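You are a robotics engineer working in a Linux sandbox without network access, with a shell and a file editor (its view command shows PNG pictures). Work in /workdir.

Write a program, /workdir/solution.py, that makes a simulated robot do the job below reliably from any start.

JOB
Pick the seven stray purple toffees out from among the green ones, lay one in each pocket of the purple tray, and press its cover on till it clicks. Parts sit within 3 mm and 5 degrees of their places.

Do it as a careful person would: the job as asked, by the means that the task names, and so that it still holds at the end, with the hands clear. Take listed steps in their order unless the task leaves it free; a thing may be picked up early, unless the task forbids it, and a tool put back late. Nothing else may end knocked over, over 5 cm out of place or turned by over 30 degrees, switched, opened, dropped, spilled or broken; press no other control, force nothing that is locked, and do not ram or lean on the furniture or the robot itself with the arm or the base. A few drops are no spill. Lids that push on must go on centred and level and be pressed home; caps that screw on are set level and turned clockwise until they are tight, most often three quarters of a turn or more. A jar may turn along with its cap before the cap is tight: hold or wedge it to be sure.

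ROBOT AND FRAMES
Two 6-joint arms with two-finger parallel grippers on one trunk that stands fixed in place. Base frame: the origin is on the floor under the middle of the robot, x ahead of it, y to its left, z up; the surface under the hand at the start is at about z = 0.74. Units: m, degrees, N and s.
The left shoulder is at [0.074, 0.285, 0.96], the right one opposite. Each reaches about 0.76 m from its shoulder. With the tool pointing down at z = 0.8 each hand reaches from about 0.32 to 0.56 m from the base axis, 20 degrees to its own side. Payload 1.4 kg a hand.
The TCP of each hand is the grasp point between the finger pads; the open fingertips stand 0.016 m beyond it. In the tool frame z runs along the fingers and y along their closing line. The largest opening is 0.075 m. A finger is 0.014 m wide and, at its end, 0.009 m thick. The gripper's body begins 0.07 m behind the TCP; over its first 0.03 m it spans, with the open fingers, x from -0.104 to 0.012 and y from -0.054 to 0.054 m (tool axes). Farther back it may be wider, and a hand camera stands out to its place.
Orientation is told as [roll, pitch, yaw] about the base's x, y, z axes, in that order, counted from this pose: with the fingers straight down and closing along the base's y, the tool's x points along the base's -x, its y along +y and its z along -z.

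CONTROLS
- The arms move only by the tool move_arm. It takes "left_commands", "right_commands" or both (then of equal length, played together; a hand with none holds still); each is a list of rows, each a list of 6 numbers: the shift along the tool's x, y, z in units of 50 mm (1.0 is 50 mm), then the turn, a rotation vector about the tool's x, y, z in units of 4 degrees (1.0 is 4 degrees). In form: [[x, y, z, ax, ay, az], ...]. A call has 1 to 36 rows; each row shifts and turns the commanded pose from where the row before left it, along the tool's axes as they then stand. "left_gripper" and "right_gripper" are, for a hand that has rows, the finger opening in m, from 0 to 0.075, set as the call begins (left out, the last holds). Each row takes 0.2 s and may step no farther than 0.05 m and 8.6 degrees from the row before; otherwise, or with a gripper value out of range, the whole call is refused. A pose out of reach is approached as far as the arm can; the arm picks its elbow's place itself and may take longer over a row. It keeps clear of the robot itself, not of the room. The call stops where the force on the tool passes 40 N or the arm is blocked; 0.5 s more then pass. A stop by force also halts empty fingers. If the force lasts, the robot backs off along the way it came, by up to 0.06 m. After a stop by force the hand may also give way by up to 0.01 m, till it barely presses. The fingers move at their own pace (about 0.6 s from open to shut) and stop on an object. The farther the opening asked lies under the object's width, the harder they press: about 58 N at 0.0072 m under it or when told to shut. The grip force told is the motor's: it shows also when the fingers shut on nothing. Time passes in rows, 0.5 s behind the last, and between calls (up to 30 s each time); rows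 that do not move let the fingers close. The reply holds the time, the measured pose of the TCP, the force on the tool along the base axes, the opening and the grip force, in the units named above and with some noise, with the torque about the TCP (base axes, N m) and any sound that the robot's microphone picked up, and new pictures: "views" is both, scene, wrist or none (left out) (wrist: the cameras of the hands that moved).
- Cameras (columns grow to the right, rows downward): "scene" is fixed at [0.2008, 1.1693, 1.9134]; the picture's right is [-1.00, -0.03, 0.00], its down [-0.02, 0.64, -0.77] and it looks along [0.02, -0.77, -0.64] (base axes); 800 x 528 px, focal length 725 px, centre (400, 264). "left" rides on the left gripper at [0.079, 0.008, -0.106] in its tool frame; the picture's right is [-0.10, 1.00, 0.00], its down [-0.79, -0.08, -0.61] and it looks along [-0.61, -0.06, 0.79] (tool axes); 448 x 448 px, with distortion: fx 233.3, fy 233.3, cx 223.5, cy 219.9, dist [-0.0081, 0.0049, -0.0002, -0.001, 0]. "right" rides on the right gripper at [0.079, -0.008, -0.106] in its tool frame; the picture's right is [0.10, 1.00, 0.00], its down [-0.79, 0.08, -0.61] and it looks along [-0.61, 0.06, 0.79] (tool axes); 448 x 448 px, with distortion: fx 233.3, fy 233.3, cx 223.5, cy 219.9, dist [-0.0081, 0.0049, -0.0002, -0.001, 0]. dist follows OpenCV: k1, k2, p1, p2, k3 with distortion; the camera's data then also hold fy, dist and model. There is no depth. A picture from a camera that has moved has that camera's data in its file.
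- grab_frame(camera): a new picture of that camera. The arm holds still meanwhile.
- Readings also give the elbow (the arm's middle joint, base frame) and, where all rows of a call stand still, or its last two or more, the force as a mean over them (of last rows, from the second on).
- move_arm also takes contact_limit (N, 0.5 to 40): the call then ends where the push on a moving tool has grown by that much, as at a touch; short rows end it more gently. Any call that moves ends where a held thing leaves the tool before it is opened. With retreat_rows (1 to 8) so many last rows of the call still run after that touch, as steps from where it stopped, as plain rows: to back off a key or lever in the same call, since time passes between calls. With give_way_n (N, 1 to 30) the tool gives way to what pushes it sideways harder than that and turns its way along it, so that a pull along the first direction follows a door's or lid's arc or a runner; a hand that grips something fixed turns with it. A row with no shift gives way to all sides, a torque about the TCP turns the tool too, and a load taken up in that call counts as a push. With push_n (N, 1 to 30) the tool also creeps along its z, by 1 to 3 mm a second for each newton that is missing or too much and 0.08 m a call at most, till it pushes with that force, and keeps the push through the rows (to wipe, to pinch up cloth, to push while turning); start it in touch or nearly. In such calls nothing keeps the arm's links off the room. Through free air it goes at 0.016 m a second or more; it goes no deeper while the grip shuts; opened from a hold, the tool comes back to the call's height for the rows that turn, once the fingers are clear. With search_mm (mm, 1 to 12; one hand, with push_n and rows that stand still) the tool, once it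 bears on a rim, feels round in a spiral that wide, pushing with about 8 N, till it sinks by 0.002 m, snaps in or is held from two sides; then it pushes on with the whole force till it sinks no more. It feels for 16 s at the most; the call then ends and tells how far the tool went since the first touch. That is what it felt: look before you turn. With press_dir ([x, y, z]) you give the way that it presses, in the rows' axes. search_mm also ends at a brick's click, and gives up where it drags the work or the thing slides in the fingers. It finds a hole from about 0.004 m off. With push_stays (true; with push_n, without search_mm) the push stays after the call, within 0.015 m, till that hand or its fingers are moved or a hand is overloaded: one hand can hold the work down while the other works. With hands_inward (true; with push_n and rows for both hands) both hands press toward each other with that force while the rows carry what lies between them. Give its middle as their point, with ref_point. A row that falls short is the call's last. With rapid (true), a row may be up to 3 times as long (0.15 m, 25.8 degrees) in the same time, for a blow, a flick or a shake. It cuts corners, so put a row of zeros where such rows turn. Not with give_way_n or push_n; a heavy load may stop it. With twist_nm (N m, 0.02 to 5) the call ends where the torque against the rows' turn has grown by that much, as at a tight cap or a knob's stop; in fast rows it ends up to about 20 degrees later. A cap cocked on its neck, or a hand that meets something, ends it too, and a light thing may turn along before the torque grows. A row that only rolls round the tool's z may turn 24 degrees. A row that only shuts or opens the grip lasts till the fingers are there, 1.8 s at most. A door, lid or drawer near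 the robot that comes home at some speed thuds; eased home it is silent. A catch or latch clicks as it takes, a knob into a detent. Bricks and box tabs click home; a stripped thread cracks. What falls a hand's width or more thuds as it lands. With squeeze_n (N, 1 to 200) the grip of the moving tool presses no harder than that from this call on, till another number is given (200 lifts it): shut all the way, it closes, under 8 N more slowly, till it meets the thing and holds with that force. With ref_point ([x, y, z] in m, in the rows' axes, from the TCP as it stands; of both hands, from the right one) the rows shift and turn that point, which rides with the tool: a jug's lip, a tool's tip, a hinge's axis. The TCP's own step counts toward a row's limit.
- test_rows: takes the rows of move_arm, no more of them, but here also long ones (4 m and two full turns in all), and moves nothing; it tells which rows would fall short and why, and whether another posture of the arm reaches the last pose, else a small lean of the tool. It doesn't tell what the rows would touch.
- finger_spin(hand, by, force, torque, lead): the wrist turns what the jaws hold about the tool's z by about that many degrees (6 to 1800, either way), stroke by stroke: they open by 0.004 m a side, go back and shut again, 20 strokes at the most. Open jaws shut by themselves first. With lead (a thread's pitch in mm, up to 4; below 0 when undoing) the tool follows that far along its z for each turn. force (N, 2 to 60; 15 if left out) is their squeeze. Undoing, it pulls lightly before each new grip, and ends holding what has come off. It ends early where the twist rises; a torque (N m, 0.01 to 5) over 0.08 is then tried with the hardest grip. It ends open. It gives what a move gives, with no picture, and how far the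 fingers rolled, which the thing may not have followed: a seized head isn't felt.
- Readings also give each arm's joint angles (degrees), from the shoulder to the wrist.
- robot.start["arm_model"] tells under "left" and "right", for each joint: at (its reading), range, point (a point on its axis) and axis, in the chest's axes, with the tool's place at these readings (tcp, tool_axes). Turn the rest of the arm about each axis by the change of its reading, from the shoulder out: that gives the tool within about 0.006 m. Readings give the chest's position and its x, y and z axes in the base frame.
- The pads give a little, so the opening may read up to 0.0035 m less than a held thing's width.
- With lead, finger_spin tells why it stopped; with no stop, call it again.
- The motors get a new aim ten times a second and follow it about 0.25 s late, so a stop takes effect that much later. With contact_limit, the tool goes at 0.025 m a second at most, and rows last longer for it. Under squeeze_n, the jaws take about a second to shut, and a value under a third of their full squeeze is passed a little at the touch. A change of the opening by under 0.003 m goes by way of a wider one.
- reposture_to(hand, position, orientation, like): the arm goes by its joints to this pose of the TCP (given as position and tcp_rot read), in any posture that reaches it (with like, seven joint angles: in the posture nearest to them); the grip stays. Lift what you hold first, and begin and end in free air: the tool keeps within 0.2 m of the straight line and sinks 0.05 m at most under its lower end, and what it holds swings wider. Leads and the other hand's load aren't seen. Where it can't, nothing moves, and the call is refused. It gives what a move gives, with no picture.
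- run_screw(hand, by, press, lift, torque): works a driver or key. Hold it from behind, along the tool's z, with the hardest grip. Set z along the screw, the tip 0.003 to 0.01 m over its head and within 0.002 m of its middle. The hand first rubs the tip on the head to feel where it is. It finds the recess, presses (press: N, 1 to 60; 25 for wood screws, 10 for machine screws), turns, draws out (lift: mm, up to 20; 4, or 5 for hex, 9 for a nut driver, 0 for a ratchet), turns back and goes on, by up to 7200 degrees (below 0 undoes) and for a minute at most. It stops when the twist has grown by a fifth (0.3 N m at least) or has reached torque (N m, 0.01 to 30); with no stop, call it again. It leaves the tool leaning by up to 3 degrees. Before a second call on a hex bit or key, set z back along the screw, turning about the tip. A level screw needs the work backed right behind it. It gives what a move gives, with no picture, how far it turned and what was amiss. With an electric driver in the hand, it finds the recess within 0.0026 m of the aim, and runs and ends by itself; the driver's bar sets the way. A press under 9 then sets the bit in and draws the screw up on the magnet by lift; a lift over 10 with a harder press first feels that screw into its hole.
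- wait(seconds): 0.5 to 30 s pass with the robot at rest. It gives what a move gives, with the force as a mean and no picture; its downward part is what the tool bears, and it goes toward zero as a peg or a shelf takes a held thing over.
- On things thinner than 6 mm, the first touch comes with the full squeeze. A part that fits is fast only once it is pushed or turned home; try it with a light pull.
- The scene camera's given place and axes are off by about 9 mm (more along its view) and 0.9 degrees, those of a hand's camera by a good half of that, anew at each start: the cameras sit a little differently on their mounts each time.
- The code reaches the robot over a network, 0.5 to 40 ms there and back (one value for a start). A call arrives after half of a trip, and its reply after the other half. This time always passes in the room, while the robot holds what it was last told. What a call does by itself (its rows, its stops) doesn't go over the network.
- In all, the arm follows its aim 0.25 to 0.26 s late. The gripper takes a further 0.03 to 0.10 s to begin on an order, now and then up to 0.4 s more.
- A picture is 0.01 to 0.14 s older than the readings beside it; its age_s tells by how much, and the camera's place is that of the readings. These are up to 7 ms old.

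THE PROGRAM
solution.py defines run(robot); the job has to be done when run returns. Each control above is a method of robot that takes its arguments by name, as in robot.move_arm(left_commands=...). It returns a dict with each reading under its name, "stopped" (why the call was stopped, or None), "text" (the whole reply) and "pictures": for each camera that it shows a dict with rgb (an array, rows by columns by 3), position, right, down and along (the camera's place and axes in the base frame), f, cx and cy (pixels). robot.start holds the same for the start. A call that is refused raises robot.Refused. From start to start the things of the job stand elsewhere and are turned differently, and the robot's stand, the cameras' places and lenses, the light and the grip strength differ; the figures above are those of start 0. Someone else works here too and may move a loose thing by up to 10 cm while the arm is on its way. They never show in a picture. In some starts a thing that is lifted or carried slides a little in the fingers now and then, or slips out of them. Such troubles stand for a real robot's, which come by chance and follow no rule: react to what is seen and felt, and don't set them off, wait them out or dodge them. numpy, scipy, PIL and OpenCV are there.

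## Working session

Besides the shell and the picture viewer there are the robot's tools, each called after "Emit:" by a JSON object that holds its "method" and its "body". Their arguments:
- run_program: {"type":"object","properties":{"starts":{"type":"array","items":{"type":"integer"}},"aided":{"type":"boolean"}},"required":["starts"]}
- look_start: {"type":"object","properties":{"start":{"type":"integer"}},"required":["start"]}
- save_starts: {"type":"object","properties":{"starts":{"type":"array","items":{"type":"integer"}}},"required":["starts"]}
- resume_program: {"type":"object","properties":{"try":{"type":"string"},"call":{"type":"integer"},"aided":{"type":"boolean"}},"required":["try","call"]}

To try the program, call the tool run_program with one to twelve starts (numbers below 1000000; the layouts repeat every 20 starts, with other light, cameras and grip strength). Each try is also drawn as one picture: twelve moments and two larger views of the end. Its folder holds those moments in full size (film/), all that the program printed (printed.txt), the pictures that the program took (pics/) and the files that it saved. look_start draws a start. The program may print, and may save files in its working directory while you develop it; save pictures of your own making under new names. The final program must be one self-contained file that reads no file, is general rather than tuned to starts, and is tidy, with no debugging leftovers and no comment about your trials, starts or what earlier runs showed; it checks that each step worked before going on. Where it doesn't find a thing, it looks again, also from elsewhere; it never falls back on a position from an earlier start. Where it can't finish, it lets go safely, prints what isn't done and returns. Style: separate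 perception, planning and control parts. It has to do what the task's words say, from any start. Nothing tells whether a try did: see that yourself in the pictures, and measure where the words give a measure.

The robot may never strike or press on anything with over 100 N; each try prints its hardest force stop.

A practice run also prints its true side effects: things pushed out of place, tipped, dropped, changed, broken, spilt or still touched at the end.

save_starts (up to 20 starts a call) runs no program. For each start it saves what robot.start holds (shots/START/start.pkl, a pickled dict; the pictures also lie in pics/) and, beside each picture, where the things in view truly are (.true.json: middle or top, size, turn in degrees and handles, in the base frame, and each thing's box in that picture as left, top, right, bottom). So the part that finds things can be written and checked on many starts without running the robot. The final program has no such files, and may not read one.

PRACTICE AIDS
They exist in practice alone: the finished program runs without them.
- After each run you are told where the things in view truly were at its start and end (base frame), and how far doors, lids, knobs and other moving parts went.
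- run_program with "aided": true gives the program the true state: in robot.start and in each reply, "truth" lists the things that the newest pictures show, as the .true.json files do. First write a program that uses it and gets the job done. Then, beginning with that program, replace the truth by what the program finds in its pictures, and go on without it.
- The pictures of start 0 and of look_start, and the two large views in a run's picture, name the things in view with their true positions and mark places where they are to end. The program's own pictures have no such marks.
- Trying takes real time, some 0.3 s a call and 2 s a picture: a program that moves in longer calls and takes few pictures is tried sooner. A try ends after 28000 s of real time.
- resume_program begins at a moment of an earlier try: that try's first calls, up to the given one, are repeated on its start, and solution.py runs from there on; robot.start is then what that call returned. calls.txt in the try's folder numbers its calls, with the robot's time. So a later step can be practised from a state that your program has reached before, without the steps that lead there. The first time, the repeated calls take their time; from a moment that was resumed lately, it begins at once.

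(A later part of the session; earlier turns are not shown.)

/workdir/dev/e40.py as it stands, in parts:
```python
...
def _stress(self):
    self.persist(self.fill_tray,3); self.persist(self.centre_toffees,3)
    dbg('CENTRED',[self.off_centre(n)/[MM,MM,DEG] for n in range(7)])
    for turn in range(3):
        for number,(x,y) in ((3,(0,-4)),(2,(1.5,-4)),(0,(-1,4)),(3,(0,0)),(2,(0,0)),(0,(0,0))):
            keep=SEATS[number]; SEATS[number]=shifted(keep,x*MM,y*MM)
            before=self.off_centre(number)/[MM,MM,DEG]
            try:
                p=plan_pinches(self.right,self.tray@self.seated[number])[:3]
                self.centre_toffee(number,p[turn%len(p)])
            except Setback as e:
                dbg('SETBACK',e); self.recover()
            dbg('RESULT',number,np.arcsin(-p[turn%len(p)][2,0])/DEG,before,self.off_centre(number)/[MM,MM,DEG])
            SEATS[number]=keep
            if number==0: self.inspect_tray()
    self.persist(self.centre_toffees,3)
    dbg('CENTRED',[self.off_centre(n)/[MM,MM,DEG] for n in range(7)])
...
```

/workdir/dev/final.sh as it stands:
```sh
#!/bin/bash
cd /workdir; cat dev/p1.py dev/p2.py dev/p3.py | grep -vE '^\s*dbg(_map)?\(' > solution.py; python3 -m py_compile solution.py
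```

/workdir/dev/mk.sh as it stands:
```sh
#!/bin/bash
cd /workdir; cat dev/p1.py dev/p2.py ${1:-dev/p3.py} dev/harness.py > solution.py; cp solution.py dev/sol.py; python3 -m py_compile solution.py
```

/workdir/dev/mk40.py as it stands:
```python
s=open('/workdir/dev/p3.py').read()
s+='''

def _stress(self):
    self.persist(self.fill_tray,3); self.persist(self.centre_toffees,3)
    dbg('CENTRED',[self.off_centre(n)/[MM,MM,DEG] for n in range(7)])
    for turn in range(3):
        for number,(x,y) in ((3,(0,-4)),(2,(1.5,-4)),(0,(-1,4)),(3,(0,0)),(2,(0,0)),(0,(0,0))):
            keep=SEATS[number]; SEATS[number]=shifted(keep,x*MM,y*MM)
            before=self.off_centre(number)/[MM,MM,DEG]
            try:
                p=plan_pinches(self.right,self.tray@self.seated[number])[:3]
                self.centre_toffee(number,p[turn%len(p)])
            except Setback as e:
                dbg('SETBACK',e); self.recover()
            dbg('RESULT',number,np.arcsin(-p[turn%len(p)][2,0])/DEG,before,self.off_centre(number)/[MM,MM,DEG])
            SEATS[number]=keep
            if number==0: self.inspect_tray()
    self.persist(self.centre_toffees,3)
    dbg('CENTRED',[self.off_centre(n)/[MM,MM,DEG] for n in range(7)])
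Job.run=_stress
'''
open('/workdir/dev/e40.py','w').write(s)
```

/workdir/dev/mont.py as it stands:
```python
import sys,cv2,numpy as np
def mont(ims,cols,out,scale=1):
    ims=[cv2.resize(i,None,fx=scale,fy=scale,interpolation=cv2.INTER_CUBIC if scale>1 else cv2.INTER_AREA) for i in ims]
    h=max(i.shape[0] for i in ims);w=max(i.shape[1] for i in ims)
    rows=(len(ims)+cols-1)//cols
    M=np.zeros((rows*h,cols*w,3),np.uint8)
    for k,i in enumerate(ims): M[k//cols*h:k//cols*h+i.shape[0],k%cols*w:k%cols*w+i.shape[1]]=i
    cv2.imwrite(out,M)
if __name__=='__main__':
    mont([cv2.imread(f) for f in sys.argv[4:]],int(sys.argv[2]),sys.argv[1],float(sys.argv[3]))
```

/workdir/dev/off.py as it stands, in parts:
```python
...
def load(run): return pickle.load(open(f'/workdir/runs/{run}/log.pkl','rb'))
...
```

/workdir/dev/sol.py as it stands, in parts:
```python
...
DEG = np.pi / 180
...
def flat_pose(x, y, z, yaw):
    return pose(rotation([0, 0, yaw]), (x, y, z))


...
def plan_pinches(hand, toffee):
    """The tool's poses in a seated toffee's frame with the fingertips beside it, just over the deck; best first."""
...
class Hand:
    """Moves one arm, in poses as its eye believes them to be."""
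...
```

```bash
cd /workdir; grep -E "RESULT|PINCH|CENTRED|SETBACK|# CENTRE " runs/031_start70/trace.txt | cut -c1-200; cat runs/031_start70/printed.txt; cat dev/ends.py
```

```text
   # CENTRE 6 -5.0 [ 0.    0.87 15.36]
   # PINCH 0.0 29.5
   # PINCH -1.5 30.8
   # CENTRE 3 -20.0 [ 0.    0.42 16.35]
   # PINCH 0.0 26.1
   # PINCH -1.5 30.7
   # CENTRE 2 -20.0 [ 0.    0.42 16.35]
   # PINCH 0.0 28.9
   # PINCH -1.5 26.2
   # PINCH -3.0 30.7
   # CENTRE 2 -20.0 [ 0.    0.42 16.35]
   # PINCH 0.0 25.1
   # PINCH -1.5 30.8
   # CENTRED [array([-0.99018505, -0.24980726,  0.        ]), array([-1.73316851, -0.21097017, -0.        ]), array([0.13883307, 0.20307497, 0.75      ]), array([-0.08879224, -0.00982362, -0.        ]
   # CENTRE 3 -15.0 [ 0.    0.59 16.13]
   # PINCH 0.0 25.6
   # PINCH -1.5 30.7
   # RESULT 3 -15.0 [-0.09  3.99 -0.  ] [ 0.17  1.99 -0.  ]
   # CENTRE 2 -15.0 [ 0.    0.59 16.13]
   # PINCH 0.0 29.7
   # RESULT 2 -15.0 [-1.36  4.2   0.75] [-0.1   2.46  0.75]
   # CENTRE 0 -15.0 [ 0.    0.59 16.13]
   # PINCH 0.0 24.7
   # PINCH -1.5 30.5
   # RESULT 0 -15.0 [ 0.01 -4.25  0.  ] [ 0.75 -1.99 -0.  ]
   # CENTRE 3 -15.0 [ 0.    0.59 16.13]
   # PINCH 0.0 27.2
   # PINCH -1.5 30.5
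   # RESULT 3 -15.0 [ 1.42 -1.76 -0.  ] [0.4  0.23 0.75]
   # CENTRE 2 -15.0 [ 0.    0.59 16.13]
   # PINCH 0.0 28.3
   # PINCH -1.5 29.6
   # PINCH -3.0 30.5
   # RESULT 2 -15.0 [ 1.4  -2.04 -0.  ] [-1.1 -1.8 -0. ]
   # CENTRE 0 -15.0 [ 0.    0.59 16.13]
   # PINCH 0.0 24.7
   # PINCH -1.5 30.4
   # RESULT 0 -15.0 [-0.5   1.76  0.75] [ 0.   -2.47 -0.  ]
   # CENTRE 3 -20.0 [ 0.    0.42 16.35]
   # PINCH 0.0 28.2
   # PINCH -1.5 30.6
   # RESULT 3 -20.0 [0.4  4.23 0.75] [-0.1   2.23 -0.  ]
   # CENTRE 2 -20.0 [ 0.    0.42 16.35]
   # PINCH 0.0 26.1
   # PINCH -1.5 30.7
   # RESULT 2 -20.0 [-3.1   2.2   0.75] [-0.11  2.44 -0.  ]
   # CENTRE 0 -20.0 [ 0.    0.42 16.35]
   # PINCH 0.0 25.0
   # PINCH -1.5 30.6
   # RESULT 0 -20.0 [ 1.25 -6.22  1.5 ] [ 0.73 -2.17 -0.75]
   # CENTRE 3 -20.0 [ 0.    0.42 16.35]
   # PINCH 0.0 26.6
   # PINCH -1.5 30.6
   # RESULT 3 -20.0 [ 0.9  -2.02 -0.  ] [-0.1  -0.75 -0.  ]
   # CENTRE 2 -20.0 [ 0.    0.42 16.35]
   # PINCH 0.0 25.1
   # PINCH -1.5 30.3
   # RESULT 2 -20.0 [ 1.39 -2.06  0.75] [-0.14 -0.11  0.75]
   # CENTRE 0 -20.0 [ 0.    0.42 16.35]
   # PINCH 0.0 25.1
   # PINCH -1.5 26.0
   # PINCH -3.0 30.5
   # RESULT 0 -20.0 [-0.52  1.84  0.75] [-0.81  0.35 -0.75]
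   # CENTRE 3 -15.0 [ 0.    5.59 16.13]
   # PINCH 0.0 30.1
   # RESULT 3 -15.0 [1.9  3.25 0.75] [0.92 1.99 0.75]
   # CENTRE 2 -15.0 [ 0.    5.59 16.13]
   # PINCH 0.0 25.8
   # PINCH -1.5 30.5
   # RESULT 2 -15.0 [-1.64  3.64  1.5 ] [-0.37  2.37 -0.  ]
   # CENTRE 0 -15.0 [ 0.    5.59 16.13]
   # PINCH 0.0 28.3
   # PINCH -1.5 30.9
   # RESULT 0 -15.0 [ 0.44 -3.9   0.75] [-0.55 -1.9  -0.75]
   # CENTRE 3 -15.0 [ 0.    5.59 16.13]
   # PINCH 0.0 25.6
   # PINCH -1.5 31.0
   # RESULT 3 -15.0 [ 1.42 -2.25 -0.  ] [-0.08  0.47 -0.  ]
   # CENTRE 2 -20.0 [ 0.    5.42 16.35]
   # PINCH 0.0 24.8
   # PINCH -1.5 30.6
   # RESULT 2 -20.0 [ 1.13 -2.13  0.75] [-0.37 -0.62 -0.  ]
   # CENTRE 0 -15.0 [ 0.    5.59 16.13]
   # PINCH 0.0 26.4
   # PINCH -1.5 30.7
   # RESULT 0 -15.0 [-1.55  1.85  0.75] [-0.56 -0.4  -0.  ]
   # CENTRE 5 -5.0 [ 0.    0.87 15.36]
   # PINCH 0.0 29.2
   # PINCH -1.5 30.6
   # CENTRE 4 -10.0 [ 0.    1.74 15.8 ]
   # PINCH 0.0 27.2
   # PINCH -1.5 30.6
   # CENTRED [array([-0.5587324 , -0.15187201,  0.75      ]), array([ 0.01370902, -1.18804196,  1.5       ]), array([-0.87376561, -0.86512747,  0.75      ]), array([-0.3284396 ,  0.47391979, -0.      
import sys,numpy as np
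P=np.array([(44.2*(i-1.5),-36.1) for i in range(4)]+[(44.2*(i-1),36.1) for i in range(3)])
for line in sys.stdin:
    if not line.strip(): continue
    s,rest=line.split(':'); v=np.array(rest.replace(';',' ').split(),float).reshape(-1,3); t,f=v[0],v[1:8]
    best=None
    for dy in (0,):
        a=np.radians(t[2]+dy); R=np.array([[np.cos(a),np.sin(a)],[-np.sin(a),np.cos(a)]]); q=(f[:,:2]-t[:2])@R.T
        d=q[:,None]-P[None]; k=np.linalg.norm(d,axis=2).argmin(1); o=d[np.arange(7),k]
    turn=(f[:,2]-t[2]+90)%180-90
    print(s,'ok' if len(set(k))==7 else 'DOUBLE','max',np.linalg.norm(o,axis=1).max().round(1),'turn',np.abs(turn).max(),' '.join(f"{k[i]}:({o[i,0]:.1f},{o[i,1]:.1f})" for i in np.argsort(k)))
```

```bash
cd /workdir; echo "70: 261 -282 -94; 296 -283 86; 294 -328 86; 225 -257 87; 301 -240 85; 229 -213 -94; 222 -301 86; 221 -345 -94" | python3 dev/ends.py; grep CENTRED -A1 runs/031_start70/trace.txt | cut -c1-600; grep -n "CENTRE" -B12 runs/030_start77/trace.txt | head -60 | cut -c1-200; cat runs/030_start77/printed.txt; cat runs/029_start77/printed.txt
```

```text
70 ok max 1.8 turn 1.0 0:(-0.3,-0.6) 1:(-0.3,-1.6) 2:(-0.4,-1.5) 3:(-0.7,0.6) 4:(-0.5,0.9) 5:(-1.4,-1.1) 6:(-0.6,0.0)
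   # CENTRED [array([-0.99018505, -0.24980726,  0.        ]), array([-1.73316851, -0.21097017, -0.        ]), array([0.13883307, 0.20307497, 0.75      ]), array([-0.08879224, -0.00982362, -0.        ]), array([ 0.73365998,  0.99687696, -1.5       ]), array([-1.5448245 , -0.17104361,  1.5       ]), array([-0.26330378,  0.52617919,  1.5       ])]
   # CENTRE 3 -15.0 [ 0.    0.59 16.13]
--
   # CENTRED [array([-0.5587324 , -0.15187201,  0.75      ]), array([ 0.01370902, -1.18804196,  1.5       ]), array([-0.87376561, -0.86512747,  0.75      ]), array([-0.3284396 ,  0.47391979, -0.        ]), array([-0.56809368,  1.06309147, -0.        ]), array([-1.2884082 , -0.65791174,  0.75      ]), array([-0.51321811,  0.51963495,  0.75      ])]
993-   # OFFSET 6 [ 0.    2.   -0.75]
994-   # POCKETS [] [0, 1, 2, 3, 4, 5, 6] []
995-   # toffee [ 285.11 -256.69  764.81] 84.12 0.83 None
996-   # print [ 0.75 -1.5  -0.75] 0.92
997-   # toffee [ 214.75 -228.61  767.54] 82.97 0.69 [ 214.4  -227.56  758.     83.25]
998-   # print [ 0.25  1.75 -0.75] 0.96
999-   # toffee [ 280.57 -299.92  762.91] 83.21 0.69 [ 281.12 -299.72  758.     83.25]
1000-   # toffee [ 209.91 -267.73  765.71] 83.41 0.75 None
1001-   # toffee [ 206.88 -312.76  759.11] 80.27 0.72 None
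1002-   # toffee [ 221.56 -189.01  775.01] 82.71 0.78 None
1003-   # print [-1.    2.   -0.75] 0.86
1004-   # toffee [ 291.14 -212.37  760.52] 83.24 0.64 [ 290.74 -212.94  758.     83.25]
1005:   # CENTRE 6
--
1054-   # OFFSET 6 [-0.77  0.76 -0.75]
1055-   # steer [-0.83 -0.67  0.46 -0.    0.    0.75]
1056-617 848.4 persist>centre_toffees>centre_toffee>steer>nudge r [0.2865, -0.2976, 0.7728] [0.9, 7.9, -6.3] F[1.1, -0.2, -0.5] w0.0306 g6.0  
1057-   # level match_tray 1 [ 254.78 -250.02  740.  ] -96.34 99 370 [-0.84 -2.64 -3.7 ] True
1058-   # print [ 0.25 -1.    0.75] 0.94
1059-   # OFFSET 6 [-0.53 -0.25 -0.  ]
1060-   # steer [ 0.19 -0.55  0.46 -0.    0.   -0.  ]
1061-619 850.7 persist>centre_toffees>centre_toffee>grip r [0.2864, -0.2977, 0.7728] [0.9, 7.9, -6.1] F[1.2, -0.1, 0.0] w0.0356 g0.1  
1062-   # level match_tray 1 [ 254.7  -250.07  740.  ] -96.27 103 370 [-0.81 -2.65 -3.73] True
1063-   # print [0. 0. 0.] 0.94
1064-   # OFFSET 6 [-0.53 -0.25 -0.  ]
1065-620 852.3 persist>centre_toffees>centre_toffee>rise r [0.285, -0.2983, 0.8343] [0.9, 8.2, -6.1] F[-0.5, -0.2, -2.5] w0.0356 g0.0  
1066:   # CENTRE 1
Done.
Trying again: the fingers met something
Trying again: a pocket is out of reach
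Trying again: a pocket is out of reach
Trying again: a pocket is out of reach
Done.
```

```bash
cd /workdir; cat dev/off.py | head -60; cat > dev/an52.py <<'E'
import sys; sys.path.insert(0,'/workdir/dev')
from sol import *
import pickle
L=pickle.load(open('/workdir/runs/030_start77/log.pkl','rb'))
class R: start=L[0][2]
h=Hand(R,'right')
for y in (-0.36,-0.33,-0.3,-0.27,-0.24,-0.2):
    row=[]
    for x in np.arange(0.195,0.235,0.005):
        for yaw in (83,):
            p=plan_pinches(h,flat_pose(x,y,0.758,yaw*DEG))
            row.append(f"{x:.3f}:"+",".join(str(int(round(np.arcsin(-t[2,0])/DEG))) for t in p[:3]))
    print(y,' '.join(row))
E
python3 dev/an52.py
```

```text
import sys,pickle; sys.path.insert(0,'/workdir/dev')
from sol import *
from mont import mont
np.set_printoptions(suppress=True,linewidth=200,precision=2)
def load(run): return pickle.load(open(f'/workdir/runs/{run}/log.pkl','rb'))
class FakeRobot:
    def __init__(s,L): s.start=L[0][2]
def hand_at(L,i,side='right',h=None):
    h=h or Hand(FakeRobot(L),side); h.reply=L[i][2]; r=h.reading()
    h.eye.take(h.reply['pictures'][side],r,h.arm.bearing(r[:3,3])); return h
import sol,re
def mount_of(L,side):
    h=Hand(FakeRobot(L),side);ms=[]
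    for i,(n,k,r,who) in enumerate(L):
        if "calibrate" in who and side+"_commands" in k and r.get("pictures"):
            hand_at(L,i,side,h);m=find_fingertips(h.eye.view,h.eye.mount,h.read('width'))
            if m is not None: ms.append(m)
    if ms: h.eye.mount=moved(ms[-2],gap(ms[-2],ms[-1])/2)
    return h
def trace_of(run):
    out={};cur=0
    for l in open(f'/workdir/runs/{run}/trace.txt'):
        if l[:1].isdigit(): cur=int(l.split()[0]);out[cur]=[]
        else: out.setdefault(cur,[]).append(l.strip()[2:])
    return out
def nums(s): return [float(x) for x in re.findall(r'-?\d+\.?\d*(?:e-?\d+)?',s)]
def error_at(L,T,i,side):
    for j in range(i,0,-1):
        if side+'_commands' in L[j][1]:
            for l in T.get(j,[])[::-1]:
                if l.startswith('level') and l.endswith('True'): return np.array(nums(l)[-3:])*[DEG,DEG,MM]
    return np.zeros(3)
-0.36 0.195:-25,-25 0.200:-25,-25 0.205:-20,-25,-25 0.210:-20,-20,-25 0.215:-20,-15,-20 0.220:-15,-20,-15 0.225:-15,-20,-15 0.230:-10,-15,-20
-0.33 0.195:-25,-25 0.200:-25,-25 0.205:-20,-25,-25 0.210:-20,-20,-25 0.215:-20,-15,-20 0.220:-15,-20,-15 0.225:-15,-20,-15 0.230:-10,-15,-20
-0.3 0.195:-25,-25 0.200:-25,-25 0.205:-20,-25,-25 0.210:-20,-20,-25 0.215:-20,-15,-20 0.220:-15,-20,-15 0.225:-15,-20,-15 0.230:-10,-15,-20
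-0.27 0.195:-25,-25 0.200:-25,-25 0.205:-20,-25,-25 0.210:-20,-20,-25 0.215:-20,-15,-20 0.220:-15,-20,-15 0.225:-15,-20,-15 0.230:-10,-15,-20
-0.24 0.195:-25,-25 0.200:-25,-25 0.205:-20,-25,-25 0.210:-20,-20,-25 0.215:-20,-15,-20 0.220:-15,-20,-15 0.225:-15,-20,-15 0.230:-10,-15,-20
-0.2 0.195:-25,-25 0.200:-25,-25 0.205:-20,-25,-25 0.210:-20,-20,-25 0.215:-20,-15,-20 0.220:-15,-20,-15 0.225:-15,-20,-15 0.230:-10,-15,-20
```

```bash
cd /workdir; sed -n 1,1008p runs/030_start77/trace.txt | grep -E "^[0-9]" | tail -4 | cut -c1-160;  sed -n 1003,1010p runs/030_start77/trace.txt | cut -c1-160; python3 - <<'E'
import pickle
L=pickle.load(open('/workdir/runs/030_start77/log.pkl','rb'))
for i in range(595,612): print(i,L[i][3],L[i][1].get('views'))
E
```

```text
593 816.9 persist>inspect_tray>look_at>swing r [0.2982, -0.2407, 0.86] [-0.1, 17.7, 12.9] F[-0.7, 0.3, 0.3] w0.0055 g0.0  
595 821.5 persist>centre_toffees>inspect_tray>look_at>swing r [0.291, -0.2367, 0.8593] [0.0, 18.2, 14.1] F[0.8, 0.1, 0.3] w0.0055 g0.1  
597 826.7 persist>centre_toffees>centre_toffee>swing r [0.2817, -0.3006, 0.8179] [-0.3, 8.1, -6.9] F[0.3, 0.1, 0.1] w0.0356 g0.0  
598 827.4 persist>centre_toffees>centre_toffee>swing r [0.2817, -0.3006, 0.8179] [-0.3, 8.1, -6.9] F[1.7, -0.1, -0.6] w0.0356 g0.0  
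   # print [-1.    2.   -0.75] 0.86
   # toffee [ 291.14 -212.37  760.52] 83.24 0.64 [ 290.74 -212.94  758.     83.25]
   # CENTRE 6
597 826.7 persist>centre_toffees>centre_toffee>swing r [0.2817, -0.3006, 0.8179] [-0.3, 8.1, -6.9] F[0.3, 0.1, 0.1] w0.0356 g0.0  
598 827.4 persist>centre_toffees>centre_toffee>swing r [0.2817, -0.3006, 0.8179] [-0.3, 8.1, -6.9] F[1.7, -0.1, -0.6] w0.0356 g0.0  
   # level match_tray 1 [ 255.89 -250.48  740.  ] -96.66 137 370 [-0.41 -2.52 -3.97] True
   # print [ 0.5  -0.25  0.75] 0.97
   # OFFSET 6 [ 0.5   1.75 -0.  ]
595 persist>centre_toffees>inspect_tray>look_at>swing wrist
596 persist>centre_toffees>centre_toffee>swing None
597 persist>centre_toffees>centre_toffee>swing wrist
598 persist>centre_toffees>centre_toffee>swing wrist
599 persist>centre_toffees>centre_toffee>go None
600 persist>centre_toffees>centre_toffee>go wrist
601 persist>centre_toffees>centre_toffee>steer>nudge None
602 persist>centre_toffees>centre_toffee>steer>nudge wrist
603 persist>centre_toffees>centre_toffee>steer>nudge None
604 persist>centre_toffees>centre_toffee>steer>nudge wrist
605 persist>centre_toffees>centre_toffee>steer>nudge None
606 persist>centre_toffees>centre_toffee>steer>nudge wrist
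607 persist>centre_toffees>centre_toffee>steer>nudge None
608 persist>centre_toffees>centre_toffee>steer>nudge wrist
609 persist>centre_toffees>centre_toffee>steer>nudge wrist
610 persist>centre_toffees>centre_toffee>grip None
611 persist>centre_toffees>centre_toffee>grip wrist
```

```bash
cd /workdir; sed -i 's/for turn in range(3):/for turn in range(2):/; s/p=plan_pinches(self.right,self.tray@self.seated\[number\])\[:3\]/p=[t for t in plan_pinches(self.right,self.tray@self.seated[number]) if np.arcsin(-t[2,0])<-24*DEG]/' dev/mk40.py; echo "030_start77 595" > dev/resume.txt; python3 dev/mk40.py; dev/mk.sh dev/e40.py; tail -22 dev/e40.py
```

```text
def run(robot):
    Job(robot).run()


def _stress(self):
    self.persist(self.fill_tray,3); self.persist(self.centre_toffees,3)
    dbg('CENTRED',[self.off_centre(n)/[MM,MM,DEG] for n in range(7)])
    for turn in range(2):
        for number,(x,y) in ((3,(0,-4)),(2,(1.5,-4)),(0,(-1,4)),(3,(0,0)),(2,(0,0)),(0,(0,0))):
            keep=SEATS[number]; SEATS[number]=shifted(keep,x*MM,y*MM)
            before=self.off_centre(number)/[MM,MM,DEG]
            try:
                p=[t for t in plan_pinches(self.right,self.tray@self.seated[number]) if np.arcsin(-t[2,0])<-24*DEG]
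                self.centre_toffee(number,p[turn%len(p)])
            except Setback as e:
                dbg('SETBACK',e); self.recover()
            dbg('RESULT',number,np.arcsin(-p[turn%len(p)][2,0])/DEG,before,self.off_centre(number)/[MM,MM,DEG])
            SEATS[number]=keep
            if number==0: self.inspect_tray()
    self.persist(self.centre_toffees,3)
    dbg('CENTRED',[self.off_centre(n)/[MM,MM,DEG] for n in range(7)])
Job.run=_stress
```

Emit:
{"method": "resume_program", "body": {"try": "030_start77", "call": 595}}

```text
start 77: the program ran to its end; ended at 1530 s after 583 calls; force stops 0; side effects: none; picture: runs/032_start77/film.png
truly, at the start (base frame, m): tasting tray middle [0.236, -0.256, 0.747], turned -91.0 degrees; purple toffee middle [0.205, 0.114, 0.752], turned 175.0 degrees; purple toffee middle [0.208, -0.033, 0.752], turned 171.0 degrees; purple toffee middle [0.296, 0.159, 0.752], turned -8.0 degrees; purple toffee middle [0.287, 0.059, 0.752], turned 137.0 degrees; purple toffee middle [0.298, -0.079, 0.752], turned -80.0 degrees; purple toffee middle [0.366, 0.117, 0.752], turned 12.0 degrees; purple toffee middle [0.388, 0.006, 0.752], turned -174.0 degrees; tray cover middle [0.459, -0.303, 0.765], turned -114.0 degrees; green toffee middle [0.308, 0.011, 0.752], turned 96.0 degrees; low sweet bin middle [0.297, 0.039, 0.765], turned -87.0 degrees; green toffee middle [0.225, 0.014, 0.752], turned -103.0 degrees; green toffee middle [0.298, -0.025, 0.752], turned -84.0 degrees; green toffee middle [0.208, 0.063, 0.752], turned 80.0 degrees; green toffee middle [0.28, 0.111, 0.752], turned -93.0 degrees; green toffee middle [0.364, 0.064, 0.752], turned -74.0 degrees
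truly, at the end (base frame, m): tasting tray middle [0.253, -0.259, 0.747], turned -91.0 degrees; purple toffee middle [0.218, -0.192, 0.754], turned -91.0 degrees; purple toffee middle [0.289, -0.304, 0.754], turned 89.0 degrees; purple toffee middle [0.216, -0.323, 0.754], turned -91.0 degrees; purple toffee middle [0.289, -0.258, 0.754], turned 88.0 degrees; purple toffee middle [0.216, -0.237, 0.754], turned 89.0 degrees; purple toffee middle [0.217, -0.281, 0.754], turned -89.0 degrees; purple toffee middle [0.291, -0.215, 0.754], turned 88.0 degrees; tray cover middle [0.459, -0.303, 0.765], turned -114.0 degrees; green toffee middle [0.243, -0.096, 0.752], turned 102.0 degrees; lollipop sign middle [0.385, 0.34, 0.807], turned -90.0 degrees; stand post middle [0.293, 0.305, 0.795], turned -90.0 degrees; green toffee middle [0.409, -0.092, 0.752], turned -91.0 degrees; parts holder middle [0.338, 0.34, 0.75], turned -90.0 degrees; green toffee middle [0.322, -0.026, 0.752], turned -84.0 degrees; green toffee middle [0.412, -0.052, 0.752], turned 101.0 degrees
```

```bash
cd /workdir; grep -E "RESULT|PINCH|SETBACK|# CENTRE " runs/032_start77/trace.txt | cut -c1-200;  grep CENTRED runs/032_start77/trace.txt | sed -E 's/array//g; s/([0-9]\.[0-9])[0-9]+/\1/g' | cut -c1-400; cat runs/032_start77/printed.txt; echo "77: 253 -259 -91; 218 -192 -91; 289 -304 89; 216 -323 -91; 289 -258 88; 216 -237 89; 217 -281 -89; 291 -215 88" | python3 dev/ends.py
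```

```text
   # CENTRE 6 -5.0 [ 0.    0.87 15.36]
   # PINCH 0.0 29.5
   # PINCH -1.5 30.6
   # CENTRE 1 -15.0 [ 0.    0.59 16.13]
   # PINCH 0.0 30.7
   # CENTRE 5 -10.0 [ 0.    1.74 15.8 ]
   # PINCH 0.0 30.6
   # CENTRE 0 -20.0 [ 0.    0.42 16.35]
   # PINCH 0.0 25.5
   # PINCH -1.5 30.8
   # CENTRE 3 -25.0 [ 0.    2.23 16.45]
   # PINCH 0.0 30.4
   # RESULT 3 -25.0 [-0.25  4.47 -0.75] [ 1.47  2.46 -1.5 ]
   # CENTRE 2 -25.0 [ 0.    2.23 16.45]
   # PINCH 0.0 29.4
   # PINCH -1.5 30.7
   # RESULT 2 -25.0 [0.26 4.22 0.75] [-1.73  2.4  -0.75]
   # CENTRE 0 -25.0 [ 0.    2.23 16.45]
   # PINCH 0.0 24.8
   # PINCH -1.5 30.7
   # RESULT 0 -25.0 [ 0.7  -4.93  1.5 ] [ 0.17 -1.93 -0.  ]
   # CENTRE 3 -25.0 [ 0.    2.23 16.45]
   # PINCH 0.0 30.3
   # RESULT 3 -25.0 [ 1.46 -2.04 -0.  ] [ 1.   -0.5   0.75]
   # CENTRE 2 -25.0 [ 0.    2.23 16.45]
   # PINCH 0.0 30.9
   # RESULT 2 -25.0 [-0.24 -2.1   0.75] [-0.73  0.15 -1.5 ]
   # CENTRE 0 -25.0 [ 0.    2.23 16.45]
   # PINCH 0.0 24.8
   # PINCH -1.5 30.6
   # RESULT 0 -25.0 [-0.83  2.07  0.75] [-0.56 -0.18 -0.  ]
   # CENTRE 3 -25.0 [ 0.    8.23 16.45]
   # PINCH 0.0 30.3
   # RESULT 3 -25.0 [ 1.25  3.51 -0.75] [ 1.02  2.29 -0.75]
   # CENTRE 2 -25.0 [ 0.    8.23 16.45]
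   # PINCH 0.0 28.3
   # PINCH -1.5 30.7
   # RESULT 2 -25.0 [-2.49  3.91 -0.  ] [-0.49  2.17 -0.75]
   # CENTRE 0 -25.0 [ 0.    8.23 16.45]
   # PINCH 0.0 24.4
   # PINCH -1.5 30.9
   # RESULT 0 -25.0 [ 0.44 -4.18  0.75] [ 1.17 -1.91  0.75]
   # CENTRE 3 -25.0 [ 0.    8.23 16.45]
   # PINCH 0.0 31.0
   # RESULT 3 -25.0 [ 0.52 -1.95 -0.  ] [ 0.47  0.56 -1.5 ]
   # CENTRE 2 -25.0 [ 0.    8.23 16.45]
   # PINCH 0.0 29.9
   # RESULT 2 -25.0 [ 0.76 -1.83 -0.75] [ 0.73  0.72 -0.  ]
   # CENTRE 0 -25.0 [ 0.    8.23 16.45]
   # PINCH 0.0 29.5
   # PINCH -1.5 30.5
   # RESULT 0 -25.0 [-0.08  2.08  0.75] [ 0.42 -0.16 -0.  ]
   # CENTRE 1 -20.0 [ 0.    0.42 16.35]
   # PINCH 0.0 28.5
   # PINCH -1.5 30.7
   # CENTRE 3 -20.0 [ 0.    0.42 16.35]
   # PINCH 0.0 30.5
   # CENTRE 2 -20.0 [ 0.    5.42 16.35]
   # PINCH 0.0 30.7
   # CENTRE 1 -20.0 [ 0.    5.42 16.35]
   # PINCH 0.0 28.8
   # PINCH -1.5 30.6
   # CENTRED [([-0.2, -0.9,  1.5       ]), ([ 0.1 , -1.2, -0.        ]), ([1.7, 0.2, 0.7      ]), ([-0.2,  0.4, -0.7      ]), ([0.2, 1.7, 1.5       ]), ([-0.6,  0.2, -0.        ]), ([1.4, 0.7, 0.7      ])]
   # CENTRED [([ 0.1, -0.1,  0.7      ]), ([ 0.6, -1.7, -0.        ]), ([0.4, 0.0, 2.2      ]), ([-1.2, -0.4,  0.7      ]), ([-0.2,  1.7,  0.7      ]), ([-1.1,  0.2, -0.        ]), ([0.9, 0.7, 1.5       ])]
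77 ok max 1.7 turn 2.0 0:(-0.1,-0.1) 1:(0.7,-1.3) 2:(0.5,0.5) 3:(-1.7,0.2) 4:(-0.5,1.1) 5:(-1.6,-0.1) 6:(0.2,0.7)
```

```bash
cd /workdir; for i in 1 2 3; do cp dev/p$i.py dev/p${i}_v10.py; done; dev/final.sh; python3 dev/lint.py; awk 'length>120' solution.py | wc -l; cp solution.py dev/final_v2.py; dev/mk.sh; df -h /workdir | tail -1; du -sh runs
```

```text
unused global run
unused local whole_tray_shows view
unused local some_wall_shows view
unused local three_walls_show view
[]
0
/dev/vda        252G  7.5G   74G  10% /
6.0G	runs
```

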